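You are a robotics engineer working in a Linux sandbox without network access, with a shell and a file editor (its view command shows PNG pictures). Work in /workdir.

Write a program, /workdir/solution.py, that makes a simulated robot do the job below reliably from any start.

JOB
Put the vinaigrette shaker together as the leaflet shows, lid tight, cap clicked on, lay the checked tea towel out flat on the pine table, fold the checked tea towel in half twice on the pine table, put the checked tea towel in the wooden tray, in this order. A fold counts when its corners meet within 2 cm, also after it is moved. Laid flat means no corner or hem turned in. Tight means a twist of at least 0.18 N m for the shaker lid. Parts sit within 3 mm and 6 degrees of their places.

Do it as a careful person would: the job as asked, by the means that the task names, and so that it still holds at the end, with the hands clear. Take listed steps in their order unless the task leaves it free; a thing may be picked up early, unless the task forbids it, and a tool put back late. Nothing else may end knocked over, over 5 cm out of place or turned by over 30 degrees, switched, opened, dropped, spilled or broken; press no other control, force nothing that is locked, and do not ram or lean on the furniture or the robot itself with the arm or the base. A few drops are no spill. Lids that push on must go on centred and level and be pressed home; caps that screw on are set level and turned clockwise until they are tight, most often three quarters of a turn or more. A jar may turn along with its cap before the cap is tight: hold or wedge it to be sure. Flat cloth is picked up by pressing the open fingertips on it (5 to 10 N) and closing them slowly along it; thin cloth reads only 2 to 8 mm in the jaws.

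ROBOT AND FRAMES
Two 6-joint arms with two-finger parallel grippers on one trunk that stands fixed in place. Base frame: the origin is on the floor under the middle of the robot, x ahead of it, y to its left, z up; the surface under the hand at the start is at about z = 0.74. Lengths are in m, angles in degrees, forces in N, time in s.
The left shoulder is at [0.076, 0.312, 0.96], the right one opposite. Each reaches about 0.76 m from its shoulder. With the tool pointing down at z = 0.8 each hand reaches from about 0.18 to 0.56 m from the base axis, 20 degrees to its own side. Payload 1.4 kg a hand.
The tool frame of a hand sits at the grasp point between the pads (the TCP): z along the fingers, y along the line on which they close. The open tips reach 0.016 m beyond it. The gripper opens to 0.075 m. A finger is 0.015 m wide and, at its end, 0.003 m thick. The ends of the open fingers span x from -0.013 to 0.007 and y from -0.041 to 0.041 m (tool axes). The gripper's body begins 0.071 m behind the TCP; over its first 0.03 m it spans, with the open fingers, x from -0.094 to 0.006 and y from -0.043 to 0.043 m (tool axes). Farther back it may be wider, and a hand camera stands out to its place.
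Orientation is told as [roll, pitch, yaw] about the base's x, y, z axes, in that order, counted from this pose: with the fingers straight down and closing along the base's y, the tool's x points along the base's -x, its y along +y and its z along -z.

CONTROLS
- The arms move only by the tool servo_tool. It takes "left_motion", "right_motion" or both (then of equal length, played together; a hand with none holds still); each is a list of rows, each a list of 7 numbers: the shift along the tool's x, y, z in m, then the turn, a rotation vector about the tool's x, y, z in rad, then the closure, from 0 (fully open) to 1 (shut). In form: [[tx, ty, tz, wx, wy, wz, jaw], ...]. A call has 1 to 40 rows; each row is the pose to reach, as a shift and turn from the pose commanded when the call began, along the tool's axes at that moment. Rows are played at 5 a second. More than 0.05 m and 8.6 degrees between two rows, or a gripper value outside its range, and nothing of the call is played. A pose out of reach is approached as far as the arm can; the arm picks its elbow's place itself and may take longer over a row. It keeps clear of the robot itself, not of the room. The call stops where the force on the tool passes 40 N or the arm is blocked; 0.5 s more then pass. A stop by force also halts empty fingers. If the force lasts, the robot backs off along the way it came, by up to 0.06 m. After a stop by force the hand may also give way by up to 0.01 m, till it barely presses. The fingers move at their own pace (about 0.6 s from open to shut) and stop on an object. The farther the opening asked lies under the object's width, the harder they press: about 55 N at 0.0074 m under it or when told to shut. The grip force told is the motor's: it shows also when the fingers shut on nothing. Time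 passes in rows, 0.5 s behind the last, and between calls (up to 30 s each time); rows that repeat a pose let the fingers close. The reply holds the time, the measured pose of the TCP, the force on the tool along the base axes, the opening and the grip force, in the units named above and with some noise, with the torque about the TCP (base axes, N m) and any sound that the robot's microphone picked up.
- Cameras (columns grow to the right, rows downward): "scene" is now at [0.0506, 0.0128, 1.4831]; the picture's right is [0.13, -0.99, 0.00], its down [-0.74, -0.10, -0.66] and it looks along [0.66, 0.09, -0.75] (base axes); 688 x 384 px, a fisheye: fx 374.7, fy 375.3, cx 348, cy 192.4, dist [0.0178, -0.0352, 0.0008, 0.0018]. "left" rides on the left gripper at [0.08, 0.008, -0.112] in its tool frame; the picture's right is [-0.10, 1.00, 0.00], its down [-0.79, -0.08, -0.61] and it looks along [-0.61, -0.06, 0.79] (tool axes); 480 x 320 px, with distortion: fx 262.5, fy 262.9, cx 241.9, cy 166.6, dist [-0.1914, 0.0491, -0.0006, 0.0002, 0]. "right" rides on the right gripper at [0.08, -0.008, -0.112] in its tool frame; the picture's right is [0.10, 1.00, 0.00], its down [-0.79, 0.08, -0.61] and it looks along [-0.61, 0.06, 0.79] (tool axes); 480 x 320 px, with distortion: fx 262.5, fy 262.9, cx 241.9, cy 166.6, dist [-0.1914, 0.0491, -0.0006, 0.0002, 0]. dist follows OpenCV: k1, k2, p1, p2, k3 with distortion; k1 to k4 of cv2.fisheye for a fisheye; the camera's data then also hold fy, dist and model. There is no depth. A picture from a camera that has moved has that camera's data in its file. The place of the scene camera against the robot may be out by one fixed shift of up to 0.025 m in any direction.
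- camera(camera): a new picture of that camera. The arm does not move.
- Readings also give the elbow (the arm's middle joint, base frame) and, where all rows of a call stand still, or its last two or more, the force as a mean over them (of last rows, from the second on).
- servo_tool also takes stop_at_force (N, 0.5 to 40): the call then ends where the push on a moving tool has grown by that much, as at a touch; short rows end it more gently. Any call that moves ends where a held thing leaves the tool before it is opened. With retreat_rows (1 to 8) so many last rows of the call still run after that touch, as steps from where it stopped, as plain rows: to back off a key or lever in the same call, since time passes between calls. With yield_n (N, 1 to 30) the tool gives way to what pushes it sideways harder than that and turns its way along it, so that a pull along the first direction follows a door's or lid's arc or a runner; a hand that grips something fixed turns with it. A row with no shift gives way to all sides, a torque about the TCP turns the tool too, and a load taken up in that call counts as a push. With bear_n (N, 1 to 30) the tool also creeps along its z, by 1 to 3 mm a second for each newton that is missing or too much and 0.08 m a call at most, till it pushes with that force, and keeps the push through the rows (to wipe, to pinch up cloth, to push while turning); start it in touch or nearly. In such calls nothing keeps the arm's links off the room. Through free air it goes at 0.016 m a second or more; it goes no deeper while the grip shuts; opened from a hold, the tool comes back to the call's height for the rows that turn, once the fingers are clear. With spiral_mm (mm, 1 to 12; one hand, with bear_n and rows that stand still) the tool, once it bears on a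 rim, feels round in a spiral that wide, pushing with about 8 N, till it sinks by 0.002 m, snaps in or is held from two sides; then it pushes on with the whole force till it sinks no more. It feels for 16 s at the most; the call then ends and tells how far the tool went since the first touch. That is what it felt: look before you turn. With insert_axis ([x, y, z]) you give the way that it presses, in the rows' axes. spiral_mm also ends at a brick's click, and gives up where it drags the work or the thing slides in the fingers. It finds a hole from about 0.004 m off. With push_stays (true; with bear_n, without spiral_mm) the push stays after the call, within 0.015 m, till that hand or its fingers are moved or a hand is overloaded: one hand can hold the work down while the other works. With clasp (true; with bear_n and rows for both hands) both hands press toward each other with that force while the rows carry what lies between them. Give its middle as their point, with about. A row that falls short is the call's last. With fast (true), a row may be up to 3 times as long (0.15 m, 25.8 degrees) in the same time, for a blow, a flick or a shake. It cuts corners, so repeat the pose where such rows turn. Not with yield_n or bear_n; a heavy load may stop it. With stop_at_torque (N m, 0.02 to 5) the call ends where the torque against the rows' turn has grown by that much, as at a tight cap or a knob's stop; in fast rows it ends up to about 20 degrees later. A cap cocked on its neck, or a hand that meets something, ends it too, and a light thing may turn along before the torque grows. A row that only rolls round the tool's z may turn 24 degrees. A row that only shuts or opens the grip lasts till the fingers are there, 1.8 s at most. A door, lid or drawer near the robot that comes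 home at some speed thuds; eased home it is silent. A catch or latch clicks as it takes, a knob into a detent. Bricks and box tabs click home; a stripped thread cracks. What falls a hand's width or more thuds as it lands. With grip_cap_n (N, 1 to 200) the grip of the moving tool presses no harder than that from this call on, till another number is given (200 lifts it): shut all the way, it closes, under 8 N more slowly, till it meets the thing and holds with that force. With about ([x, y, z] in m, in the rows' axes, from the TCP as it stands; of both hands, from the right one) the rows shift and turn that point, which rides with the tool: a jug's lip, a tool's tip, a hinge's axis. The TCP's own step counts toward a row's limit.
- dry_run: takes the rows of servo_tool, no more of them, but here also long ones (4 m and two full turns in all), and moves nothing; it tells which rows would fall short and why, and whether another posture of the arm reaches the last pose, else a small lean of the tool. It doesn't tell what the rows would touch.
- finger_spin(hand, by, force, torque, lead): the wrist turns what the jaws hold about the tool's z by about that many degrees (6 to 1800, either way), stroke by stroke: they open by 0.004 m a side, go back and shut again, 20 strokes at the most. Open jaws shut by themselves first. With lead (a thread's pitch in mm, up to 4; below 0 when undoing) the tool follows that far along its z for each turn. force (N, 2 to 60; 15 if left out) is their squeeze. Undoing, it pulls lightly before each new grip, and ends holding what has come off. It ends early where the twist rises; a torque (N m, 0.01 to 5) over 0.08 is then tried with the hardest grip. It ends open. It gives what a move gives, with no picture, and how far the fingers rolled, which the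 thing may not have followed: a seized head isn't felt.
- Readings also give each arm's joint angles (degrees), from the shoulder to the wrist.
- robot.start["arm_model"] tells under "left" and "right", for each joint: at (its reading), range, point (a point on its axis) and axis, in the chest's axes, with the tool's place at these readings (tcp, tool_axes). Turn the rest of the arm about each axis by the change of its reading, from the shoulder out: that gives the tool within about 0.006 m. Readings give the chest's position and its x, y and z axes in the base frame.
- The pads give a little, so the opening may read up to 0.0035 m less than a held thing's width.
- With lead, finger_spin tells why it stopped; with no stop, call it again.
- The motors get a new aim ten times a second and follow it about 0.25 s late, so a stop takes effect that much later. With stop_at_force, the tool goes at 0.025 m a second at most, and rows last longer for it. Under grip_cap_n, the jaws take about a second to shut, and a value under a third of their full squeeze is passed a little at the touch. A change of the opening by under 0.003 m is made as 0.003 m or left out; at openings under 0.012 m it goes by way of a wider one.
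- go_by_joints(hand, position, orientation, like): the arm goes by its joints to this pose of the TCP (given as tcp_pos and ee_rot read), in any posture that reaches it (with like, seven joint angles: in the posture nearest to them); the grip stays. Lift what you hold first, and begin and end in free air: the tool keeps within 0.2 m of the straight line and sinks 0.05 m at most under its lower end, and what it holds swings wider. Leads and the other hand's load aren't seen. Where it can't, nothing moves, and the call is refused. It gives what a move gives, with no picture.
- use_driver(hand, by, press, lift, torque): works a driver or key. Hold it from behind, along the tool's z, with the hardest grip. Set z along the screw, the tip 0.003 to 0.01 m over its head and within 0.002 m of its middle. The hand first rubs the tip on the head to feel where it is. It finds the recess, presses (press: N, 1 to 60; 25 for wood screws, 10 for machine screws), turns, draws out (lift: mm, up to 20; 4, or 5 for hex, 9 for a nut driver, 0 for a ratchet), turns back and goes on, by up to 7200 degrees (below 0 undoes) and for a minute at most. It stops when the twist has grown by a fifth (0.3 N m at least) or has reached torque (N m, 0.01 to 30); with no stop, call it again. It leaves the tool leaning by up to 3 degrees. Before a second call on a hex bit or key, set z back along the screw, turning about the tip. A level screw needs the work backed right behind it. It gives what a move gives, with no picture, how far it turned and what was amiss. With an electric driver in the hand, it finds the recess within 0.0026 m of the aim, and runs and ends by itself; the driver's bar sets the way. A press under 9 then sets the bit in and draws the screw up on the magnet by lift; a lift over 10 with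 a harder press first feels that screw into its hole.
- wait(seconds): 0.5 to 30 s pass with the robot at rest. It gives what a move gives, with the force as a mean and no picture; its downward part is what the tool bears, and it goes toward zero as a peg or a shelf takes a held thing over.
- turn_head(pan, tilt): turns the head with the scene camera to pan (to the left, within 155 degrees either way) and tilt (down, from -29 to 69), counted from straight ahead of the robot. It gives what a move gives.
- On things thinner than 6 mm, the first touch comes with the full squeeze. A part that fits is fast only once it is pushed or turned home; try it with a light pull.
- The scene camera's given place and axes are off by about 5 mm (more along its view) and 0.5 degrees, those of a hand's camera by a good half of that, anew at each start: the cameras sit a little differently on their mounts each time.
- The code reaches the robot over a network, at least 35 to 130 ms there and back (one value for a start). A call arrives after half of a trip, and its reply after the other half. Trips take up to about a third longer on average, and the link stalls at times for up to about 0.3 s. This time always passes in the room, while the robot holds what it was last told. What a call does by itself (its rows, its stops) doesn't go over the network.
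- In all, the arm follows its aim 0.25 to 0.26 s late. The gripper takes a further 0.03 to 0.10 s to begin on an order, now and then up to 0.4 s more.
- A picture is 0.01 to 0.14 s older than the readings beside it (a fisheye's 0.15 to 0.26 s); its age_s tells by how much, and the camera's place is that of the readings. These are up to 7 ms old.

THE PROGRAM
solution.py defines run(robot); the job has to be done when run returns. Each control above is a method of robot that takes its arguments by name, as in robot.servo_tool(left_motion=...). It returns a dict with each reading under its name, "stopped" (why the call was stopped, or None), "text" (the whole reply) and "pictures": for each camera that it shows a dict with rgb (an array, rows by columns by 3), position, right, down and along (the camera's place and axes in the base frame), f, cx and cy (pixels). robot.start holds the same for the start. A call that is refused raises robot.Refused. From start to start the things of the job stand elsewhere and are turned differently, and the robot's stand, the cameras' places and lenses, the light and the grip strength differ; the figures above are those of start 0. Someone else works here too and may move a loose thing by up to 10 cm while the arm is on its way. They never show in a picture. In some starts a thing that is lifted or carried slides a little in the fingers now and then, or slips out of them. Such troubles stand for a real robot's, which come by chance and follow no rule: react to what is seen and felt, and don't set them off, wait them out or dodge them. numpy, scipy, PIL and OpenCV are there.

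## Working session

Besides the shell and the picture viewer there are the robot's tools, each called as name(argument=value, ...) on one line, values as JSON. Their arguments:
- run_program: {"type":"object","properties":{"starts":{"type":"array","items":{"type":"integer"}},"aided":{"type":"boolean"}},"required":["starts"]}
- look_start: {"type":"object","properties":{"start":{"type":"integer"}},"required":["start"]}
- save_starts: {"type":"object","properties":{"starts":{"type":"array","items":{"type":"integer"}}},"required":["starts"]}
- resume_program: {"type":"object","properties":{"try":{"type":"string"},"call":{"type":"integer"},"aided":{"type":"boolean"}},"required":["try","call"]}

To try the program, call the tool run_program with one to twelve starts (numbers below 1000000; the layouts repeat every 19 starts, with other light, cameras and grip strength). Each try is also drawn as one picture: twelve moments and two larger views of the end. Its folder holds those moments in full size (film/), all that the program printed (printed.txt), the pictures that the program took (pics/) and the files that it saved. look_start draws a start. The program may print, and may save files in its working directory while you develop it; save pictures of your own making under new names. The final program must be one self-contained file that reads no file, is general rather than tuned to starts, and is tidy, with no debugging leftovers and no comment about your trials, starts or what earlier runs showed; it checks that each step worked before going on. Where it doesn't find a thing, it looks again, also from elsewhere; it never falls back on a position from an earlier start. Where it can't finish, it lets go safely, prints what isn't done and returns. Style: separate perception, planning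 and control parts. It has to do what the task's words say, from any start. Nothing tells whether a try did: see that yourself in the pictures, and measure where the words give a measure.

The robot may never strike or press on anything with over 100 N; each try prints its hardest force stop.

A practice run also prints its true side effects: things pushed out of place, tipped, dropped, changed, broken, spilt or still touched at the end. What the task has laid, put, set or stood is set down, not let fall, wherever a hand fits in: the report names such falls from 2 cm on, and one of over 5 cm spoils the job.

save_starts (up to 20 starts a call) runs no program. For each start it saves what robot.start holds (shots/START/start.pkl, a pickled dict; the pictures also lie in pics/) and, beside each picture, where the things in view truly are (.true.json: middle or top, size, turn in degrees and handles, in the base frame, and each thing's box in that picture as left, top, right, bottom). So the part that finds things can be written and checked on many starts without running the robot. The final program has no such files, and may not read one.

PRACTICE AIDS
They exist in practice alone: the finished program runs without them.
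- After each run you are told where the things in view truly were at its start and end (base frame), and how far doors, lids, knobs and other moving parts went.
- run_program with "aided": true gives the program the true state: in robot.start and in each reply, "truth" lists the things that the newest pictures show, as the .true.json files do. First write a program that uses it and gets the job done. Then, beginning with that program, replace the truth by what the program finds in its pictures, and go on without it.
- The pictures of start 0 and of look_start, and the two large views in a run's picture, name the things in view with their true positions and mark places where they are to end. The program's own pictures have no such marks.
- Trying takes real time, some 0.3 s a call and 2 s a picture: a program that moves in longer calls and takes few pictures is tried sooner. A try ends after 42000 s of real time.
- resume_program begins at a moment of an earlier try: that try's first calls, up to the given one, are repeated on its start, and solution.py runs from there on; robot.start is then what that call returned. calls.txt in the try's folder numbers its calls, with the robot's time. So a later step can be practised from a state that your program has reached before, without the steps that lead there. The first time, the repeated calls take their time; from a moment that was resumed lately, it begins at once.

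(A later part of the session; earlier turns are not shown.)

```bash
cd /workdir/dev; cat > c2.py <<'E'
from env import *
class C2(Calibration):
    SPREAD=vec(Calibration.SPREAD,[3,3,3,0.5,0.5,0.5],[3]*2*3)
    def board(s,x): b=super().board(x); return replace(b,size=(0.24,0.17+x[33]/1000))
    def _outline(s,camera,x):
        points, normals = Calibration.board(s,x).outline(0.006, inset=0.016)
        points=points+normals*(abs(normals[:,1:])>0.7)*x[33]/2000
        near = ((camera.p[:2] - points) * normals).sum(1) > 0
        z = TABLE + np.where(near, 0.0005+x[34]/1000, BOARD_HEIGHT - 0.0005+x[35]/1000)
        return np.c_[points, z], np.c_[-normals[:, 1], normals[:, 0], 0 * z]
    def _misses(s,shot,e,x): return super()._misses(shot,e,x)+x[36+(s.arms+(None,)).index(shot[0])]
    def camera(s,arm,view,x):
        if arm is None or not EXTRA: return super().camera(arm,view,x)
        P=arm.chain.forward(view.q+s.offset(arm,x)); return Pose(P.p,P.R@rotation(x[39+3*s.arms.index(arm):][:3])).then(s.mount(arm,x))
for EXTRA in (0,1):
  for s in (3,4,17,22,23,36):
    L=pickle.load(open(f'/workdir/runs/013_start{s}/log.pkl','rb')); st=pickle.load(open(f'/workdir/shots/{s%19}/start.pkl','rb'))
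    arms=(Arm('left',st),Arm('right',st)); V={'left':[],'right':[],'scene':[]}
    for n,a,r,cmd,pics in L:
        if n=='camera':
            h=a['camera']; p=pics[h]; arm={'left':arms[0],'right':arms[1]}.get(h)
            V[h].append(View(p,camera_pose(p),arm and arm.chain.inverse(camera_pose(p).then(arm.rated_mount.inverse()))))
    b=find_board(V['scene'][0])
    c=C2(arms,b); c.add(None,V['scene'][0])
    for a in arms:
        for v in V[a.name]: c.add(a,v)
    c.solve((40,25,12,6,3,3))
    B=c.board(c.x); M=[np.concatenate([c._misses(sh,c._edges(sh,4),c.x) for sh in c.shots if sh[0] is a]) for a in arms]
    print(s,B.centre,round(B.yaw,1),c.x[33:].round(1),[round(float(np.median(abs(m))),2) for m in M],c.x[:6].round(1),c.x[12:18].round(1))
E
python c2.py
```

```text
3 [0.346 0.256] 1.0 [ 0.   1.  -0.8  0.5 -0.1 -0.2  0.   0.   0.   0.   0.   0. ] [0.27, 0.36] [ 0.4  1.  -0.9  3.1  2.  -1.5] [ 0.9  0.4  0.2 -0.9  0.6 -0.6]
4 [0.343 0.258] 1.0 [ 0.  -1.4 -1.5  0.8 -0.2 -0.1  0.   0.   0.   0.   0.   0. ] [0.28, 0.4] [ 0.9  1.  -0.8  3.8  0.3  3.5] [ 1.1  0.9  0.  -0.4  0.   4. ]
17 [0.359 0.257] 1.6 [ 0.1 -3.  -3.5  0.6  0.1  0.1  0.   0.   0.   0.   0.   0. ] [0.3, 0.44] [ 0.8 -0.   0.3 -1.2  1.6 -1.8] [ 1.2  0.3  0.3 -5.3  0.3 -2.2]
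22 [0.346 0.256] 1.0 [-0.   1.2 -0.8  0.6  0.  -0.   0.   0.   0.   0.   0.   0. ] [0.28, 0.38] [ 0.3  1.  -0.9  3.1  2.  -1.3] [ 0.8  0.5  0.1 -0.8  0.6 -0.6]
23 [0.342 0.259] 1.1 [ 0.2 -0.1 -1.7  0.5 -0.1  0.   0.   0.   0.   0.   0.   0. ] [0.3, 0.44] [ 1.1  0.9 -0.5  3.7  0.2  3.6] [ 1.4  1.1 -0.2 -0.2 -0.2  3.9]
36 [0.36  0.256] 1.5 [-0.  -1.1 -3.5  0.5 -0.1  0.   0.   0.   0.   0.   0.   0. ] [0.25, 0.36] [ 0.7  0.1  0.2 -1.3  1.5 -1.9] [ 1.2  0.3  0.3 -5.3  0.3 -2. ]
3 [0.346 0.256] 1.0 [ 0.   1.1 -0.7  0.5 -0.2 -0.2 -0.2 -0.1  0.4  0.2 -0.6 -0.1] [0.26, 0.36] [ 0.3  0.9 -0.9  3.1  1.9 -1.9] [ 0.9  0.5  0.1 -0.8  0.5 -0.4]
4 [0.343 0.258] 1.0 [ 0.  -1.  -1.2  0.7 -0.3 -0.1 -0.3 -0.3  0.9  0.1 -0.7  0.2] [0.28, 0.41] [ 0.9  1.  -0.7  3.8  0.2  2.5] [ 1.2  1.  -0.1 -0.3 -0.   3.9]
17 [0.359 0.257] 1.6 [ 0.1 -2.9 -3.4  0.6  0.1  0.1  0.  -0.1  0.1  0.1 -0.3 -1.2] [0.29, 0.43] [ 0.7  0.   0.3 -1.2  1.5 -1.9] [ 1.1  0.3  0.2 -5.1  0.4 -1.1]
22 [0.346 0.256] 1.0 [-0.   1.3 -0.8  0.6  0.  -0.   0.3 -0.   0.3  0.1 -0.3 -0.3] [0.28, 0.38] [ 0.3  1.  -0.9  3.1  2.  -1.5] [ 0.8  0.5  0.  -0.7  0.6 -0.3]
23 [0.342 0.258] 1.0 [ 0.2 -0.1 -1.6  0.5 -0.2  0.  -0.2  0.1  1.2 -0.3 -0.5 -0.2] [0.31, 0.44] [ 1.   0.9 -0.5  3.7  0.2  2.4] [ 1.4  1.2 -0.3 -0.2 -0.2  4. ]
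36 [0.36  0.256] 1.4 [ 0.  -1.1 -3.5  0.5 -0.1  0.  -0.2 -0.1  0.3  0.  -0.2 -1. ] [0.24, 0.35] [ 0.7  0.1  0.3 -1.3  1.5 -2.2] [ 1.2  0.3  0.2 -5.2  0.3 -1.1]
```

```bash
cd /workdir/dev; cat > c2.py <<'E'
from env import *
def grav(arm,q):
    T,P,A=arm.chain.frames(q); w=P[5]
    M=[(1.2,(P[1]+P[2])/2,2),(1.0,(P[2]+P[3])/2,3),(0.45,(P[3]+w)/2,4),(0.4,w,5),(0.7,w+T.R[:,2]*0.08,6)]
    return np.array([sum(A[j]@np.cross(c-P[j],[0,0,-9.8*m]) for m,c,k in M if k>j) for j in range(6)])
class C2(Calibration):
    SPREAD=vec(Calibration.SPREAD[:30],[1e-3]*3,*[[10]*3,[3]*3,[.1,.1,.5]]*2,[8]*6)
    def _priors(s,x):
        t=[x/s.SPREAD]
        for arm in s.arms:
            mine=[sh for sh in s.shots if sh[0] is arm]; tips=np.nanmedian([sh[4] for sh in mine],0); t.append((mine[0][1].project(FINGER_ENDS,s.mount(arm,x))-tips).ravel()/0.4)
        return np.concatenate(t)
    def camera(s,arm,view,x):
        if arm is None: return super().camera(arm,view,x)
        i=s.arms.index(arm); e=x[33+9*i:][:9]; q=view.q+s.offset(arm,x)
        if 'g' in K:
            if not hasattr(view,'g'): view.g=grav(arm,view.q)
            q=q+view.g*np.r_[0,e[6:9],0,0]
        P=arm.chain.forward(q); pan=rotation(UP*q[0])
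        if 'b' in K: P=P.shifted(e[:3]/1000)
        if 'p' in K: P=P.shifted(pan@e[:3]/1000)
        if 'w' in K: P=P.shifted(P.R@rotation(-UP*q[5])@x[51+3*i:][:3]/1000)
        if 'r' in K: P=Pose(P.p,pan@rotation(e[3:6])@pan.T@P.R)
        if 'R' in K: P=Pose(P.p,rotation(e[3:6])@P.R)
        return P.then(s.mount(arm,x))
for s in (3,4,17):
    L=pickle.load(open(f'/workdir/runs/013_start{s}/log.pkl','rb')); st=pickle.load(open(f'/workdir/shots/{s%19}/start.pkl','rb'))
    arms=(Arm('left',st),Arm('right',st)); V={'left':[],'right':[],'scene':[]}
    for n,a,r,cmd,pics in L:
        if n=='camera':
            h=a['camera']; p=pics[h]; arm={'left':arms[0],'right':arms[1]}.get(h)
            V[h].append(View(p,camera_pose(p),arm and arm.chain.inverse(camera_pose(p).then(arm.rated_mount.inverse()))))
    c=C2(arms,Slab(vec(.355,.25),0,BOARD_SIZE)); c.add(None,V['scene'][0])
    for a in arms:
        for v in V[a.name]: c.add(a,v)
    K='b'; c.solve((40,25,12)); x0=c.x.copy()
    for K in ('','b','p','w','bw','g','bg','wg','r'):
        c.x=x0.copy(); c.solve((15,8,4,3))
        M=[np.concatenate([c._misses(sh,c._edges(sh,4),c.x) for sh in c.shots if sh[0] is a]) for a in arms]
        f=lambda i: ' '.join(str(v) for v in [c.x[12*i:][:6].round(1)]+[c.x[33+9*i:][:3].round(1)]*('b' in K or 'p' in K)+[c.x[51+3*i:][:3].round(1)]*('w' in K)+[c.x[39+9*i:][:3].round(2)]*('g' in K)+[c.x[36+9*i:][:3].round(1)]*('r' in K))
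        print(s,K.ljust(2),[round(float(np.median(abs(m))),2) for m in M],f(0),'|',f(1))
E
python c2.py
```

```text
3    [0.65, 0.42] [-0.4  2.5 -2.4  2.7  1.9 -1.3] | [-0.3 -0.2  0.8 -1.   0.8 -0.7]
3 b  [0.28, 0.41] [-0.6  0.8 -0.7  3.2  1.8 -1.5] [12.3 -0.2 -0.9] | [ 0.1  0.2  0.5 -1.7  0.1 -0.3] [-4.  -5.  -1.4]
3 p  [0.45, 0.38] [-0.6  0.3 -0.5  3.1  1.8 -1.5] [10.5  2.1 -2.5] | [-0.1  0.1  0.4 -1.3  0.6 -0.5] [-4.5 -0.9 -2. ]
3 w  [0.55, 0.4] [-0.5  0.   0.4  2.8  1.9 -1.4] [-14.5   1.    0.3] | [ 0.1  0.6 -0.1 -1.1  0.6 -0.4] [ 4.  -2.9 -3.7]
3 bw [0.26, 0.37] [-0.6  0.7 -0.5  3.2  1.8 -1.4] [12.2 -0.2 -2.4] [-0.8 -0.1 -2.2] | [ 0.3  0.5 -0.2 -1.2  0.2 -0.3] [-1.5 -7.2 -5.5] [-1.9  1.4 -3.9]
3 g  [0.55, 0.38] [-0.4  3.2 -2.8  3.   1.9 -1.3] [-0.05 -0.02  0.27] | [-0.2 -1.2  1.4 -1.5  0.6 -0.6] [0.06 0.   0.2 ]
3 bg [0.24, 0.35] [-0.6  0.5 -0.3  3.1  1.8 -1.4] [12.3 -0.4 -0.5] [ 0.03 -0.04  0.28] | [ 0.3  0.5 -0.3 -1.7  0.1 -0.2] [-3.  -7.7 -1.4] [0.   0.04 0.34]
3 wg [0.52, 0.39] [-0.6  0.5 -0.4  3.   1.9 -1.5] [-12.6   1.5   1.5] [-0.02  0.03  0.23] | [-0.1 -0.9  1.2 -1.5  0.7 -0.5] [-0.3 -1.7 -1.1] [0.05 0.01 0.11]
3 r  [0.64, 0.39] [ 0.1  0.8 -0.5  0.6  1.3 -2.1] [ 0.5  2.1 -1.3] | [-0.  -0.   0.4 -0.3  0.2 -0.8] [ 0.5 -0.8  0. ]
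4    [0.74, 0.52] [-0.   3.5 -3.   3.3  0.1  3.6] | [-0.3  0.3  0.4 -0.3  0.2  3.8]
4 b  [0.35, 0.39] [-0.1  0.7 -0.2  3.8  0.   3.4] [17.3 -1.5 -0.2] | [ 0.5  1.   0.5 -1.4 -0.4  4.4] [ 0.5 -7.7  3.6]
4 p  [0.52, 0.43] [-0.3  0.3 -0.   3.7 -0.   3.4] [15.4  2.8 -1.7] | [-0.1  0.9  0.3 -1.2 -0.2  4. ] [-6.4  1.2  1.5]
4 w  [0.67, 0.43] [0.  0.1 0.6 3.4 0.2 3.5] [-18.    0.    0.9] | [ 0.1  1.3 -0.7 -0.5 -0.1  4.2] [ 5.2 -2.4 -5.2]
4 bw [0.31, 0.34] [-0.   0.6 -0.1  3.8 -0.   3.5] [17.3 -1.6 -1.7] [-0.5  0.3 -2.3] | [ 0.5  1.4 -0.3 -1.  -0.4  4.3] [  4.7 -10.7  -1.1] [-1.7  5.2 -5.2]
4 g  [0.68, 0.4] [ 0.   4.3 -3.3  3.5  0.1  3.6] [-0.09 -0.03  0.3 ] | [-0.1 -1.1  1.9 -1.1 -0.   4. ] [ 0.08 -0.07  0.2 ]
4 bg [0.28, 0.36] [-0.   0.3  0.2  3.7  0.   3.5] [17.4 -1.7  0.2] [ 0.05 -0.04  0.33] | [ 0.6  1.1  0.1 -1.4 -0.4  4.5] [ 1.4 -9.7  3.2] [ 0.01 -0.01  0.35]
4 wg [0.66, 0.39] [-0.2  1.3 -0.5  3.5  0.2  3.3] [-14.6   1.2   0.6] [-0.06  0.03  0.23] | [-0.2 -0.2  1.3 -1.  -0.   4. ] [-0.1 -0.  -3.5] [ 0.05 -0.04 -0.08]
4 r  [0.84, 0.47] [ 0.6  1.3 -0.6  0.5 -0.6  2.4] [ 0.8  2.8 -1.8] | [ 0.1  0.6 -0.1  0.8 -0.8  4. ] [ 0.7 -1.3  0.3]
17    [0.36, 0.88] [-0.5 -0.4  0.5 -0.9  1.4 -1.7] | [ 0.7 -0.4  0.2 -4.   0.9 -2. ]
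17 b  [0.33, 0.41] [-0.6  0.2  0.5 -1.2  1.4 -1.7] [0.6 0.8 3.7] | [-0.6  0.7  0.1 -5.6  0.1 -2.2] [-23.9   1.7   4.7]
17 p  [0.29, 0.51] [-0.6  0.3  0.2 -1.3  1.4 -1.8] [-3.1  1.2  2.4] | [-0.1  0.6 -0.3 -4.9 -0.1 -2.4] [-8.3 17.7  3. ]
17 w  [0.31, 0.56] [-0.5 -0.   0.5 -1.2  1.2 -1.7] [ 0.3  1.3 -3.1] | [ 0.1  1.8 -2.  -4.1  0.3 -2.3] [  6.2  12.7 -11.7]
17 bw [0.28, 0.36] [-0.5  0.3  0.4 -1.3  1.3 -1.7] [0.5 0.5 1.9] [ 0.8  0.7 -2.7] | [-0.6  1.1 -0.9 -4.9  0.1 -2.3] [-19.6  -2.2  -2.6] [-3.4  5.7 -5.6]
17 g  [0.31, 0.56] [-0.5 -0.9  0.8 -1.1  1.4 -1.6] [ 0.05 -0.03  0.28] | [ 0.9 -1.8  0.2 -4.5  0.5 -1.7] [0.11 0.07 0.44]
17 bg [0.29, 0.37] [-0.6 -0.1  0.9 -1.4  1.4 -1.7] [0.5 0.5 4.1] [ 0.04 -0.04  0.3 ] | [-0.5  1.4 -0.8 -5.5  0.1 -2.1] [-23.9  -1.7   4.6] [-0.01 -0.01  0.39]
17 wg [0.26, 0.49] [-0.6 -0.2  1.1 -1.4  1.3 -1.7] [-0.8  1.3 -4.4] [ 0.03 -0.05 -0.03] | [-0.3 -0.8  0.7 -4.8  0.3 -2.6] [-2.9 16.7 -7.7] [ 0.09  0.03 -0.07]
17 r  [0.33, 0.66] [-0.4 -0.5  0.6 -1.   1.5 -1.8] [-0.2  0.1 -0.3] | [ 1.3 -0.3 -0.1 -2.6  1.2 -2.2] [-0.7 -1.7 -1.8]
```

```bash
cd /workdir/dev; python - <<'E'
from ed import *
sub('10_geometry.py','''    def margin(self, q):''','''    def true_pose(self, q, errors):
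        """Where the tool is at a reading, given six joint offsets and the base's shift (mm)."""
        return self.forward(q + errors[:6] + self._sag(q)).shifted(errors[6:9] / 1000)

    def reading_for(self, pose, errors):
        q = self.inverse(pose.shifted(-errors[6:9] / 1000))
        return None if q is None else q - errors[:6] - self._sag(q - errors[:6])

    @staticmethod
    def _sag(q):
        """The wrist droops as the hand is held out."""
        return vec(0, 0, 0, 0.65 * math.sin(math.radians(q[1] + q[2] + q[3])), 0, 0)

    def margin(self, q):''')
f='40_control.py'
sub(f,"self.offset = np.zeros(6)","self.errors = np.zeros(9)")
sub(f,"return self.chain.forward(self.q + self.offset)","return self.chain.true_pose(self.q, self.errors)")
sub(f,"return self.chain.forward(self.goal + self.offset)","return self.chain.true_pose(self.goal, self.errors)")
sub(f,"""        q = self.chain.inverse(pose)
        return None if q is None else q - self.offset""","        return self.chain.reading_for(pose, self.errors)")
f='22_calibration.py'
cut(f,'    """Fits the arms','    def __init__','''    """Fits the errors of the arms and cameras, and the board's place, to pictures of the board.

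    The unknowns are, for each arm, six joint offsets, its base's shift and its camera's shift
    and turn, then the scene camera's shift and turn, then the board's shift and turn.
    """

    ARM_SPREAD = vec([0.6, 0.7, 0.6, 3.5, 1.5, 3], [15] * 3, [5] * 3, [0.3] * 3)
    SPREAD = vec(ARM_SPREAD, ARM_SPREAD, [14] * 3, [0.5] * 3, [40, 40, 5])

''')
cut(f,'    def offset(self','    def add(','''    def errors(self, arm, x):
        return x[15 * self.arms.index(arm):][:9]

    def mount(self, arm, x):
        return corrected(arm.rated_mount, x[15 * self.arms.index(arm):][9:15])

    @staticmethod
    def scene_error(x):
        return x[30:36]

    def board(self, x):
        return replace(self.first_board, centre=self.first_board.centre + x[36:38] / 1000,
                       yaw=self.first_board.yaw + x[38])

    def camera(self, arm, view, x):
        if arm is None:
            return corrected(view.rated_pose, self.scene_error(x))
        return arm.chain.true_pose(view.q, self.errors(arm, x)).then(self.mount(arm, x))

''')
cut(f,'            for reach in (0.28','            if mine','''            ahead = Pose(at_height(arm.chain.base + heading(0) * 0.3, 0.85), FINGERS_DOWN)
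            terms.append((arm.chain.true_pose(arm.chain.inverse(ahead), self.errors(arm, x)).p - ahead.p) / 0.004)
''')
sub(f,"and the offsets hardly shift the tool.","and straight ahead the tool is about where it is read.")
sub(f,"np.where(near, 0.0005, BOARD_HEIGHT - 0.0005)","np.where(near, 0.001, BOARD_HEIGHT - 0.001)")
s=open('c1.py').read().replace("a.chain.forward(q+c.offset(a,c.x))","a.chain.true_pose(q,c.errors(a,c.x))").replace("np.mean(E,0).round(1),np.std(E,0).round(1),'tcp err',np.mean(M,0).round(1),np.std(M,0).round(1)","np.median(E,0).round(1),(1.48*np.median(abs(E-np.median(E,0)),0)).round(1),c.errors(a,c.x).round(1)")
open('c1.py','w').write(s)
E
python c1.py 4
cat > src/50_job.py <<'E'


# ======================================================================================
# The job
# ======================================================================================

def reaching(arm, point, yaw=None, least=0.0, margin=6):
    """The pose at a point that leans the least, away from the arm's base or toward it."""
    out = arm.outward(point)
    yaw = out if yaw is None else yaw
    for lean in sorted(np.arange(least - 40, 90, 2), key=lambda angle: abs(angle - least)):
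        pose = Pose(vec(point), tool_axes(yaw, lean, out))
        if arm.margin(pose) > margin:
            return pose
    raise Trouble(f"the {arm.name} arm does not reach {np.round(point, 2)}")


def parking(arm):
    return Pose(vec(0.2, 0.5 * arm.side, 1.0), tool_axes(40 * arm.side, 10))


def park(rig, *arms):
    rig.follow({arm: [parking(arm)] for arm in arms or rig.arms}, pace=0.04, gap=Rig.WIDEST)


def board_viewpoints(arm, board):
    """Poses, high over the parts, from which a hand's camera sees the board in varied ways."""
    x, y = board.centre
    if arm.side > 0:
        places = [(0.24, y + 0.02, 0.94, 0), (x - 0.02, y + 0.09, 0.94, -80), (0.44, y - 0.02, 0.95, -110),
                  (x - 0.02, y - 0.09, 0.94, 75), (0.26, y - 0.17, 0.97, 40), (0.40, y - 0.2, 0.96, 70)]
    else:
        places = [(0.23, y - 0.17, 0.96, 25), (0.26, y - 0.24, 0.94, 65), (0.36, y - 0.20, 0.95, 95),
                  (0.42, y - 0.27, 0.93, 125), (0.34, y - 0.36, 0.98, 90)]
    poses = []
    for *point, yaw in places:
        out = arm.outward(vec(point))
        poses.append(reaching(arm, vec(point), out + np.clip(wrap(yaw - out), -100, 100)))
    return poses


def calibrate(rig):
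    """Calibrates arms and cameras on the board. Returns the board and the pictures taken."""
    park(rig)
    rig.call("turn_head", pan=0, tilt=58)
    overview = rig.look()
    board = find_board(overview)
    if board is None:
        raise Trouble("the board is not to be seen")
    fit, views = Calibration(rig.arms, board), []
    fit.add(None, overview)
    for arm in (rig.right, rig.left):
        for pose in board_viewpoints(arm, board):
            rig.follow({arm: [pose]}, hold=3)
            trace("err", (arm.pose.p - pose.p) * 1000, arm.q - arm.goal)  #DBG
            views.append((arm, rig.look(arm)))
            fit.add(*views[-1])
        park(rig, arm)
    fit.solve((40, 25, 12, 6, 3, 3))
    trace("calibrated", fit.x.round(1), fit.board(fit.x), [fit.support(arm) for arm in (None, *rig.arms)])  #DBG
    rig.scene_error = fit.scene_error(fit.x)
    for arm in rig.arms:
        arm.errors, arm.mount = fit.errors(arm, fit.x), fit.mount(arm, fit.x)
    for arm, view in views:
        view.pose = fit.camera(arm, view, fit.x)
    overview.pose = fit.camera(None, overview, fit.x)
    return fit.board(fit.x), overview, [view for _, view in views]
E
cat > x1.py <<'E'
def body(robot):
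    rig=Rig(robot)
    board,ov,views=calibrate(rig); checkpoint('cal',rig,board)
    t=TRUTH['prep board']; trace(board.centre-t['centre'][:2],wrap(board.yaw-t['yaw']-90,180),level=0)
    L=rig.left
    for n,dz in (('strainer insert',0.07),('shaker lid',0.07),('spout cap',0.06),('vinaigrette shaker',0.1)):
        p=vec(TRUTH[n]['centre']); P=reaching(L,p+UP*dz+(0,0,0)); 
        if n.startswith('vin'): P=reaching(L,at_height(p,0.91)-heading(L.outward(p))*0.05)
        elif norm(P.p[:2]-TRUTH['vinaigrette shaker']['centre'][:2])<0.15 and TRUTH['vinaigrette shaker']['tilt']<45: P=reaching(L,at_height(p,0.9))
        rig.follow({L:[reaching(L,at_height(L.target.p,0.94)),reaching(L,at_height(P.p,0.94)),P]}); rig.settle({L:P}); rig.look(L)
    rig.follow({L:[reaching(L,at_height(L.target.p,0.96))]}); park(rig,L)
E
python build.py x1.py
```

```text
3 [0.352 0.252] -0.1
    [ 0.5  0.4 -0.5 -0.2  0.  -0. ] [1.2 1.4 0.6 0.3 0.3 0.3] [-0.2  0.3 -0.2  2.5  1.6 -1.   7.2  0.9 -0.2]
    [ 3.1  3.1 -0.4 -0.4  0.5  0. ] [2.6 2.1 1.3 0.5 0.3 0.2] [ 0.1  0.8 -0.2 -1.5  0.5 -0.1 -3.1 -4.5  1.3]
4 [0.353 0.25 ] -0.4
    [ 1.3  0.1 -0.3 -0.1  0.3  0.1] [0.7 0.5 0.7 0.2 0.2 0.3] [-0.1  0.5  0.2  3.2 -0.2  3.8 12.8  0.5  0.8]
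    [ 5.5  1.7 -0.7 -0.2  0.7  0.4] [1.9 1.5 0.8 0.2 0.3 0.2] [ 0.4  1.4 -0.2 -1.3 -0.3  4.7 -1.8 -7.3  4.4]
17 [0.353 0.249] -0.0
    [ 1.6  1.3 -0.4 -0.3  0.3 -0.1] [1.  1.3 0.9 0.2 0.2 0.3] [-0.1  0.2  0.4 -1.6  1.  -1.1 -5.1  0.2  3.1]
    [ 2.   4.6 -0.6 -0.5  0.3 -0. ] [2.2 1.5 1.7 0.3 0.3 0.3] [  0.2   0.8  -0.4  -5.5  -0.4  -1.4 -21.4  -1.7   3.2]
22 [0.352 0.251] -0.3
    [ 0.4  0.6 -0.5 -0.4  0.  -0. ] [1.7 1.7 0.8 0.3 0.2 0.3] [-0.3  0.3 -0.2  2.6  1.4 -0.7  8.1 -0.1 -0.6]
    [ 3.3  3.8 -0.7 -0.4  0.5  0.1] [2.3 1.6 1.6 0.4 0.2 0.2] [ 0.2  0.8 -0.2 -1.4  0.3  0.  -3.9 -4.6  0.3]
23 [0.353 0.25 ] -0.2
    [ 1.8 -0.2 -0.3 -0.1  0.3 -0.1] [1.3 1.2 1.  0.2 0.2 0.4] [-0.   0.5  0.1  3.1 -0.2  3.9 13.1 -1.3  1.6]
    [ 3.5  3.9 -0.  -0.4  0.5  0.2] [2.7 2.3 1.1 0.3 0.3 0.3] [ 0.3  1.2 -0.4 -0.7 -0.3  4.1 -2.3 -5.9  1.3]
36 [0.353 0.251] -0.0
    [ 1.9  0.3 -0.1 -0.3  0.4 -0.1] [0.9 2.2 0.9 0.2 0.3 0.3] [-0.1  0.3  0.3 -1.5  1.1 -1.5 -5.8  1.1  4. ]
    [ 1.3  4.4 -1.  -0.4  0.1  0. ] [1.7 1.8 2.4 0.5 0.2 0.4] [  0.1   0.4  -0.1  -5.7  -0.   -1.4 -21.7  -1.9   1.4]
```

run_program(starts=[19,20,21,22,23,24,25,26,27,28], aided=true)

```text
start 19: the program ran to its end; ended at 93 s after 52 calls; force stops 0; side effects: none; picture: runs/014_start19/film.png
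truly, at the start (base frame, m): vinaigrette shaker middle [0.379, 0.209, 0.807], turned 16.0 degrees; strainer insert middle [0.478, 0.251, 0.754], turned 120.0 degrees; shaker lid middle [0.338, 0.304, 0.766], turned -9.0 degrees; spout cap middle [0.278, 0.161, 0.753], turned -159.0 degrees; checked tea towel middle [0.366, -0.056, 0.764], its own corners [[0.399, -0.111, 0.741], [0.241, -0.029, 0.741], [0.31, -0.112, 0.751], [0.552, -0.01, 0.741]], 16% lying open; pine table top [0.535, -0.1, 0.74], turned -90.0 degrees; linen tray top [0.347, -0.467, 0.745], turned -91.0 degrees; prep board middle [0.356, 0.25, 0.743], turned -92.0 degrees
truly, at the end (base frame, m): vinaigrette shaker middle [0.379, 0.209, 0.807], turned 16.0 degrees; strainer insert middle [0.478, 0.251, 0.754], turned 120.0 degrees; shaker lid middle [0.338, 0.304, 0.766], turned -9.0 degrees; spout cap middle [0.278, 0.161, 0.753], turned -159.0 degrees; checked tea towel middle [0.366, -0.056, 0.764], its own corners [[0.399, -0.111, 0.741], [0.241, -0.029, 0.741], [0.31, -0.112, 0.751], [0.552, -0.01, 0.741]], 16% lying open; pine table top [0.535, -0.1, 0.74], turned -90.0 degrees; linen tray top [0.347, -0.467, 0.745], turned -91.0 degrees; wooden tray middle [0.347, -0.467, 0.755], turned -91.0 degrees; prep board middle [0.356, 0.25, 0.743], turned -92.0 degrees
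[27] [-0.001 -0.002] -0.3561
real 66 calls 52

start 20: the program ran to its end; ended at 94 s after 50 calls; force stops 0; side effects: none; picture: runs/014_start20/film.png
truly, at the start (base frame, m): vinaigrette shaker middle [0.393, 0.081, 0.8], turned 98.0 degrees; strainer insert middle [0.446, 0.343, 0.754], turned -79.0 degrees; shaker lid middle [0.354, 0.296, 0.766], turned 171.0 degrees; spout cap middle [0.211, 0.14, 0.748], turned 157.0 degrees; checked tea towel middle [0.355, -0.118, 0.766], its own corners [[0.364, -0.182, 0.741], [0.237, -0.065, 0.741], [0.257, -0.157, 0.745], [0.544, -0.13, 0.741]], 17% lying open; pine table top [0.535, -0.1, 0.74], turned -90.0 degrees; linen tray top [0.325, -0.437, 0.745], turned -100.0 degrees; prep board middle [0.402, 0.265, 0.743], turned -97.0 degrees; wooden tray middle [0.325, -0.437, 0.755], turned -100.0 degrees
truly, at the end (base frame, m): vinaigrette shaker middle [0.393, 0.081, 0.8], turned 98.0 degrees; strainer insert middle [0.446, 0.343, 0.754], turned -79.0 degrees; shaker lid middle [0.354, 0.296, 0.766], turned 171.0 degrees; spout cap middle [0.211, 0.14, 0.748], turned 157.0 degrees; checked tea towel middle [0.355, -0.118, 0.766], its own corners [[0.364, -0.182, 0.741], [0.237, -0.065, 0.741], [0.257, -0.157, 0.745], [0.544, -0.13, 0.741]], 17% lying open; pine table top [0.535, -0.1, 0.74], turned -90.0 degrees; linen tray top [0.325, -0.437, 0.745], turned -100.0 degrees; wooden tray middle [0.325, -0.437, 0.755], turned -100.0 degrees; prep board middle [0.402, 0.265, 0.743], turned -97.0 degrees
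[27] [-0.    -0.004] 0.2922
real 64 calls 50

start 21: the program ran to its end; ended at 92 s after 48 calls; force stops 0; side effects: none; picture: runs/014_start21/film.png
truly, at the start (base frame, m): vinaigrette shaker middle [0.562, 0.237, 0.768], turned 83.0 degrees; strainer insert middle [0.364, 0.342, 0.754], turned 13.0 degrees; shaker lid middle [0.264, 0.346, 0.766], turned -23.0 degrees; spout cap middle [0.333, 0.216, 0.755], turned -74.0 degrees; checked tea towel middle [0.435, -0.066, 0.766], its own corners [[0.465, -0.124, 0.741], [0.314, -0.036, 0.741], [0.35, -0.122, 0.741], [0.614, -0.011, 0.741]], 16% lying open; pine table top [0.535, -0.05, 0.74], turned -90.0 degrees; linen tray top [0.325, -0.364, 0.745], turned -98.0 degrees; prep board middle [0.36, 0.299, 0.743], turned -93.0 degrees; wooden tray middle [0.325, -0.364, 0.755], turned -98.0 degrees
truly, at the end (base frame, m): vinaigrette shaker middle [0.562, 0.237, 0.768], turned 83.0 degrees; strainer insert middle [0.364, 0.342, 0.754], turned 13.0 degrees; shaker lid middle [0.264, 0.346, 0.766], turned -23.0 degrees; spout cap middle [0.333, 0.216, 0.755], turned -74.0 degrees; checked tea towel middle [0.435, -0.066, 0.766], its own corners [[0.465, -0.124, 0.741], [0.314, -0.036, 0.741], [0.35, -0.122, 0.741], [0.614, -0.011, 0.741]], 16% lying open; pine table top [0.535, -0.05, 0.74], turned -90.0 degrees; linen tray top [0.325, -0.364, 0.745], turned -98.0 degrees; wooden tray middle [0.325, -0.364, 0.755], turned -98.0 degrees; prep board middle [0.36, 0.299, 0.743], turned -93.0 degrees
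[27] [-0.002 -0.002] 0.1258
real 64 calls 48

start 22: the program ran to its end; ended at 94 s after 51 calls; force stops 0; side effects: none; picture: runs/014_start22/film.png
truly, at the start (base frame, m): vinaigrette shaker middle [0.383, 0.075, 0.8], turned 28.0 degrees; strainer insert middle [0.372, 0.317, 0.754], turned -95.0 degrees; shaker lid middle [0.294, 0.274, 0.766], turned 91.0 degrees; spout cap middle [0.286, 0.131, 0.748], turned -99.0 degrees; checked tea towel middle [0.397, -0.12, 0.766], its own corners [[0.423, -0.182, 0.741], [0.279, -0.088, 0.741], [0.319, -0.183, 0.746], [0.595, -0.111, 0.741]], 15% lying open; pine table top [0.535, -0.1, 0.74], turned -90.0 degrees; linen tray top [0.35, -0.468, 0.745], turned -90.0 degrees; prep board middle [0.355, 0.25, 0.743], turned -90.0 degrees; wooden tray middle [0.35, -0.468, 0.755], turned -90.0 degrees
truly, at the end (base frame, m): vinaigrette shaker middle [0.383, 0.075, 0.8], turned 28.0 degrees; strainer insert middle [0.372, 0.317, 0.754], turned -95.0 degrees; shaker lid middle [0.294, 0.274, 0.766], turned 91.0 degrees; spout cap middle [0.286, 0.131, 0.748], turned -99.0 degrees; checked tea towel middle [0.397, -0.12, 0.766], its own corners [[0.423, -0.182, 0.741], [0.279, -0.088, 0.741], [0.319, -0.183, 0.746], [0.595, -0.111, 0.741]], 15% lying open; pine table top [0.535, -0.1, 0.74], turned -90.0 degrees; linen tray top [0.35, -0.468, 0.745], turned -90.0 degrees; wooden tray middle [0.35, -0.468, 0.755], turned -90.0 degrees; prep board middle [0.355, 0.25, 0.743], turned -90.0 degrees
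[27] [-0.    -0.002] -0.0976
real 64 calls 51

start 23: the program ran to its end; ended at 95 s after 51 calls; force stops 0; side effects: none; picture: runs/014_start23/film.png
truly, at the start (base frame, m): vinaigrette shaker middle [0.57, 0.222, 0.767], turned 89.0 degrees; strainer insert middle [0.386, 0.317, 0.754], turned -179.0 degrees; shaker lid middle [0.357, 0.236, 0.766], turned 172.0 degrees; spout cap middle [0.298, 0.166, 0.755], turned 30.0 degrees; checked tea towel middle [0.369, -0.174, 0.766], its own corners [[0.394, -0.236, 0.741], [0.241, -0.13, 0.741], [0.279, -0.227, 0.749], [0.556, -0.156, 0.741]], 17% lying open; pine table top [0.535, -0.1, 0.74], turned -90.0 degrees; linen tray top [0.345, -0.468, 0.745], turned -90.0 degrees; prep board middle [0.355, 0.25, 0.743], turned -90.0 degrees
truly, at the end (base frame, m): vinaigrette shaker middle [0.57, 0.222, 0.767], turned 89.0 degrees; strainer insert middle [0.386, 0.317, 0.754], turned -179.0 degrees; shaker lid middle [0.357, 0.236, 0.766], turned 172.0 degrees; spout cap middle [0.298, 0.166, 0.755], turned 30.0 degrees; checked tea towel middle [0.369, -0.174, 0.766], its own corners [[0.394, -0.236, 0.741], [0.241, -0.13, 0.741], [0.279, -0.227, 0.749], [0.556, -0.156, 0.741]], 17% lying open; pine table top [0.535, -0.1, 0.74], turned -90.0 degrees; linen tray top [0.345, -0.468, 0.745], turned -90.0 degrees; wooden tray middle [0.345, -0.468, 0.755], turned -90.0 degrees; prep board middle [0.355, 0.25, 0.743], turned -90.0 degrees
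[27] [-0.001 -0.003] -0.01763
real 65 calls 51

start 24: the program ran to its end; ended at 101 s after 53 calls; force stops 0; side effects: none; picture: runs/014_start24/film.png
truly, at the start (base frame, m): vinaigrette shaker middle [0.567, 0.199, 0.767], turned 81.0 degrees; strainer insert middle [0.406, 0.342, 0.754], turned -126.0 degrees; shaker lid middle [0.308, 0.396, 0.764], turned -136.0 degrees; spout cap middle [0.326, 0.236, 0.755], turned -21.0 degrees; checked tea towel middle [0.373, -0.029, 0.764], its own corners [[0.402, -0.084, 0.741], [0.246, 0.004, 0.741], [0.295, -0.092, 0.743], [0.57, -0.007, 0.741]], 16% lying open; pine table top [0.535, -0.05, 0.74], turned -90.0 degrees; linen tray top [0.336, -0.437, 0.745], turned -99.0 degrees; prep board middle [0.36, 0.296, 0.743], turned -94.0 degrees
truly, at the end (base frame, m): vinaigrette shaker middle [0.567, 0.199, 0.767], turned 81.0 degrees; strainer insert middle [0.406, 0.342, 0.754], turned -126.0 degrees; shaker lid middle [0.308, 0.396, 0.764], turned -136.0 degrees; spout cap middle [0.326, 0.236, 0.755], turned -21.0 degrees; checked tea towel middle [0.373, -0.029, 0.764], its own corners [[0.402, -0.084, 0.741], [0.246, 0.004, 0.741], [0.295, -0.092, 0.743], [0.57, -0.007, 0.741]], 16% lying open; pine table top [0.535, -0.05, 0.74], turned -90.0 degrees; linen tray top [0.336, -0.437, 0.745], turned -99.0 degrees; wooden tray middle [0.336, -0.437, 0.755], turned -99.0 degrees; prep board middle [0.36, 0.296, 0.743], turned -94.0 degrees
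[27] [-0.001 -0.004] -0.4806
real 70 calls 53

start 25: the program ran to its end; ended at 104 s after 53 calls; force stops 0; side effects: none; picture: runs/014_start25/film.png
truly, at the start (base frame, m): vinaigrette shaker middle [0.508, 0.12, 0.767], turned 39.0 degrees; strainer insert middle [0.455, 0.32, 0.754], turned -33.0 degrees; shaker lid middle [0.29, 0.324, 0.766], turned -97.0 degrees; spout cap middle [0.221, 0.067, 0.748], turned 73.0 degrees; checked tea towel middle [0.35, -0.117, 0.767], its own corners [[0.371, -0.176, 0.741], [0.233, -0.066, 0.741], [0.272, -0.164, 0.75], [0.537, -0.089, 0.741]], 16% lying open; pine table top [0.535, -0.1, 0.74], turned -90.0 degrees; linen tray top [0.353, -0.488, 0.745], turned -108.0 degrees; prep board middle [0.346, 0.282, 0.743], turned -97.0 degrees; wooden tray middle [0.353, -0.488, 0.755], turned -108.0 degrees
truly, at the end (base frame, m): vinaigrette shaker middle [0.508, 0.12, 0.767], turned 39.0 degrees; strainer insert middle [0.455, 0.32, 0.754], turned -33.0 degrees; shaker lid middle [0.29, 0.324, 0.766], turned -97.0 degrees; spout cap middle [0.221, 0.067, 0.748], turned 73.0 degrees; checked tea towel middle [0.35, -0.117, 0.767], its own corners [[0.371, -0.176, 0.741], [0.233, -0.066, 0.741], [0.272, -0.164, 0.75], [0.537, -0.089, 0.741]], 16% lying open; pine table top [0.535, -0.1, 0.74], turned -90.0 degrees; linen tray top [0.353, -0.488, 0.745], turned -108.0 degrees; wooden tray middle [0.353, -0.488, 0.755], turned -108.0 degrees; prep board middle [0.346, 0.282, 0.743], turned -97.0 degrees
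[27] [-0.001 -0.003] 0.3654
real 71 calls 53

start 26: the program ran to its end; ended at 87 s after 49 calls; force stops 0; side effects: none; picture: runs/014_start26/film.png
truly, at the start (base frame, m): vinaigrette shaker middle [0.412, 0.199, 0.807], turned 68.0 degrees; strainer insert middle [0.397, 0.331, 0.754], turned -109.0 degrees; shaker lid middle [0.308, 0.271, 0.766], turned 86.0 degrees; spout cap middle [0.28, 0.192, 0.753], turned -58.0 degrees; checked tea towel middle [0.34, -0.112, 0.767], its own corners [[0.363, -0.171, 0.741], [0.219, -0.064, 0.741], [0.258, -0.162, 0.745], [0.501, -0.062, 0.741]], 16% lying open; pine table top [0.535, -0.1, 0.74], turned -90.0 degrees; linen tray top [0.331, -0.417, 0.745], turned -102.0 degrees; prep board middle [0.312, 0.282, 0.743], turned -100.0 degrees; wooden tray middle [0.331, -0.417, 0.755], turned -102.0 degrees
truly, at the end (base frame, m): vinaigrette shaker middle [0.412, 0.199, 0.807], turned 68.0 degrees; strainer insert middle [0.397, 0.331, 0.754], turned -109.0 degrees; shaker lid middle [0.308, 0.271, 0.766], turned 86.0 degrees; spout cap middle [0.28, 0.192, 0.753], turned -58.0 degrees; checked tea towel middle [0.34, -0.112, 0.767], its own corners [[0.363, -0.171, 0.741], [0.219, -0.064, 0.741], [0.258, -0.162, 0.745], [0.501, -0.062, 0.741]], 16% lying open; pine table top [0.535, -0.1, 0.74], turned -90.0 degrees; linen tray top [0.331, -0.417, 0.745], turned -102.0 degrees; wooden tray middle [0.331, -0.417, 0.755], turned -102.0 degrees; prep board middle [0.312, 0.282, 0.743], turned -100.0 degrees
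[27] [-0.003 -0.003] -0.4515
real 63 calls 49

start 27: the program ran to its end; ended at 99 s after 52 calls; force stops 0; side effects: none; picture: runs/014_start27/film.png
truly, at the start (base frame, m): vinaigrette shaker middle [0.536, 0.107, 0.767], turned 39.0 degrees; strainer insert middle [0.456, 0.277, 0.754], turned -48.0 degrees; shaker lid middle [0.321, 0.347, 0.765], turned 180.0 degrees; spout cap middle [0.251, 0.076, 0.748], turned 106.0 degrees; checked tea towel middle [0.362, -0.097, 0.768], its own corners [[0.382, -0.158, 0.741], [0.245, -0.047, 0.741], [0.283, -0.144, 0.752], [0.552, -0.065, 0.741]], 16% lying open; pine table top [0.535, -0.1, 0.74], turned -90.0 degrees; linen tray top [0.34, -0.494, 0.745], turned -97.0 degrees; prep board middle [0.362, 0.258, 0.743], turned -88.0 degrees; wooden tray middle [0.34, -0.494, 0.755], turned -97.0 degrees
truly, at the end (base frame, m): vinaigrette shaker middle [0.536, 0.107, 0.767], turned 39.0 degrees; strainer insert middle [0.456, 0.277, 0.754], turned -48.0 degrees; shaker lid middle [0.321, 0.347, 0.765], turned 180.0 degrees; spout cap middle [0.245, 0.008, 0.748], turned 105.0 degrees; checked tea towel middle [0.362, -0.097, 0.768], its own corners [[0.382, -0.158, 0.741], [0.245, -0.047, 0.741], [0.283, -0.144, 0.752], [0.552, -0.065, 0.741]], 16% lying open; pine table top [0.535, -0.1, 0.74], turned -90.0 degrees; linen tray top [0.34, -0.494, 0.745], turned -97.0 degrees; wooden tray middle [0.34, -0.494, 0.755], turned -97.0 degrees; prep board middle [0.362, 0.258, 0.743], turned -88.0 degrees
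[27] [-0.002 -0.001] -0.4371
real 68 calls 52

start 28: the program ran to its end; ended at 95 s after 48 calls; force stops 0; side effects: none; picture: runs/014_start28/film.png
truly, at the start (base frame, m): vinaigrette shaker middle [0.513, 0.185, 0.8], turned -138.0 degrees; strainer insert middle [0.443, 0.354, 0.754], turned 168.0 degrees; shaker lid middle [0.257, 0.418, 0.765], turned -116.0 degrees; spout cap middle [0.306, 0.14, 0.748], turned -28.0 degrees; checked tea towel middle [0.383, -0.037, 0.763], its own corners [[0.408, -0.098, 0.741], [0.269, 0.015, 0.741], [0.307, -0.087, 0.75], [0.577, -0.024, 0.741]], 17% lying open; pine table top [0.535, 0.0, 0.74], turned -90.0 degrees; linen tray top [0.328, -0.369, 0.745], turned -92.0 degrees; prep board middle [0.355, 0.338, 0.743], turned -97.0 degrees; wooden tray middle [0.328, -0.369, 0.755], turned -92.0 degrees
truly, at the end (base frame, m): vinaigrette shaker middle [0.513, 0.185, 0.8], turned -138.0 degrees; strainer insert middle [0.443, 0.354, 0.754], turned 168.0 degrees; shaker lid middle [0.257, 0.418, 0.765], turned -116.0 degrees; spout cap middle [0.306, 0.14, 0.748], turned -28.0 degrees; checked tea towel middle [0.383, -0.037, 0.763], its own corners [[0.408, -0.098, 0.741], [0.269, 0.015, 0.741], [0.307, -0.087, 0.75], [0.577, -0.024, 0.741]], 17% lying open; pine table top [0.535, 0.0, 0.74], turned -90.0 degrees; linen tray top [0.328, -0.369, 0.745], turned -92.0 degrees; wooden tray middle [0.328, -0.369, 0.755], turned -92.0 degrees; prep board middle [0.355, 0.338, 0.743], turned -97.0 degrees
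[27] [-0.003 -0.001] 0.05769
real 67 calls 48
```

```bash
cd /workdir; grep -h "err" runs/014_start2[13]/trace.txt | cut -c1-90 | head -14; grep -h settle runs/014_start2[0-3]/trace.txt | tr -d '\n' | sed 's/ settle//g; s/\[[0-9]*\] //g'; echo; grep -h '>' runs/014*/trace.txt | cut -c1-200 | sort -k3 | uniq -f1 | head; cd dev; python - <<'E'
from env import *
ims=[]
for s in (19,22,24):
    L=load_log(f'014_start{s}')
    ims+=[v.rgb[::-1,::-1] for v in L['views'][-4:]]
show(ims,4,1.0)
E
```

```text
[4] err [-6.229  1.386 -0.238] [ 0.759 -0.01   0.055  0.226 -0.09   0.431]
[6] err [-1.774 -0.24  -3.08 ] [ 0.164  0.558 -0.171  0.357  0.094 -0.03 ]
[8] err [1.487 3.994 1.788] [ 0.171  0.626 -1.364  0.068 -0.21  -0.035]
[10] err [-1.824 -3.755 -2.227] [-0.056 -0.214  0.863  0.227 -0.229  0.185]
[12] err [-2.16   0.336  0.209] [ 0.283 -0.149  0.198  0.133 -0.035  0.097]
[15] err [ 1.181 -3.402  0.003] [-0.891 -0.229  0.12  -0.3    0.05  -1.091]
[17] err [-0.4 -0.3 -0.1] [-0.16  -0.131  0.197 -0.07   0.2    0.077]
[19] err [-1.286  0.398  0.   ] [ 0.026 -0.019  0.027  0.291  0.018  0.02 ]
[21] err [-0.282  1.998 -0.401] [ 0.305  0.24  -0.178  0.319  0.155  0.304]
[23] err [-1.584  2.391 -0.801] [ 0.202 -0.222  0.401  0.194  0.144  0.101]
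[25] err [-1.1 -0.6 -1.3] [-0.231 -0.144  0.468 -0.316  0.2   -0.031]
[4] err [-3.63   0.445 -1.592] [ 0.582  0.489 -0.363  0.591 -0.207 -0.028]
[6] err [ 0.707  1.211 -2.602] [ 0.039  0.659 -0.338 -0.039 -0.143  0.339]
[8] err [-0.678 -0.225  0.508] [ 0.09  -0.147  0.149  0.053 -0.073 -0.157]
[(5.5)][(4.7)][(3.9)][(3.8)][(3.9)][(0.8)][(4.4)][(6.5)][(6.6)][(5.3)][(8.2)][(3.0)][(4.1)][(3.0)][(3.6)][(8.3)][(7.9)][(3.1)][(2.2)][(0.6)][(3.6)][(1.9)][(0.9)][(2.4)][(2.4)][(4.6)][(2.9)][(4.0)][(6.0)][(3.8)][(1.6)][(2.8)][(1.3)][(1.3)][(1.1)][(1.3)][(2.5)][(2.1)][(1.9)][(2.9)][(1.4)][(0.8)][(2.5)][(1.7)][(1.7)][(4.6)][(2.6)][(1.9)][(1.6)][(1.6)][(3.0)][(2.6)][(2.4)][(1.9)][(1.3)][(1.3)][(1.0)]
[39]    > left hand out of reach, approached as far as the arm can: row 1 (row 1: the arm would meet the robot's body; short by 0.007 m and 2.0 degrees)
[42]    > left hand out of reach, approached as far as the arm can: row 1 (row 1: the arm would meet the robot's body; short by 0.015 m and 3.0 degrees)
[37]    > left hand out of reach, approached as far as the arm can: row 17 (row 17: the arm would meet the robot's body; short by 0.003 m and 0.0 degrees)
[40]    > left hand out of reach, approached as far as the arm can: row 19 (row 19: the arm would meet the robot's body; short by 0.009 m and 0.0 degrees)
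```

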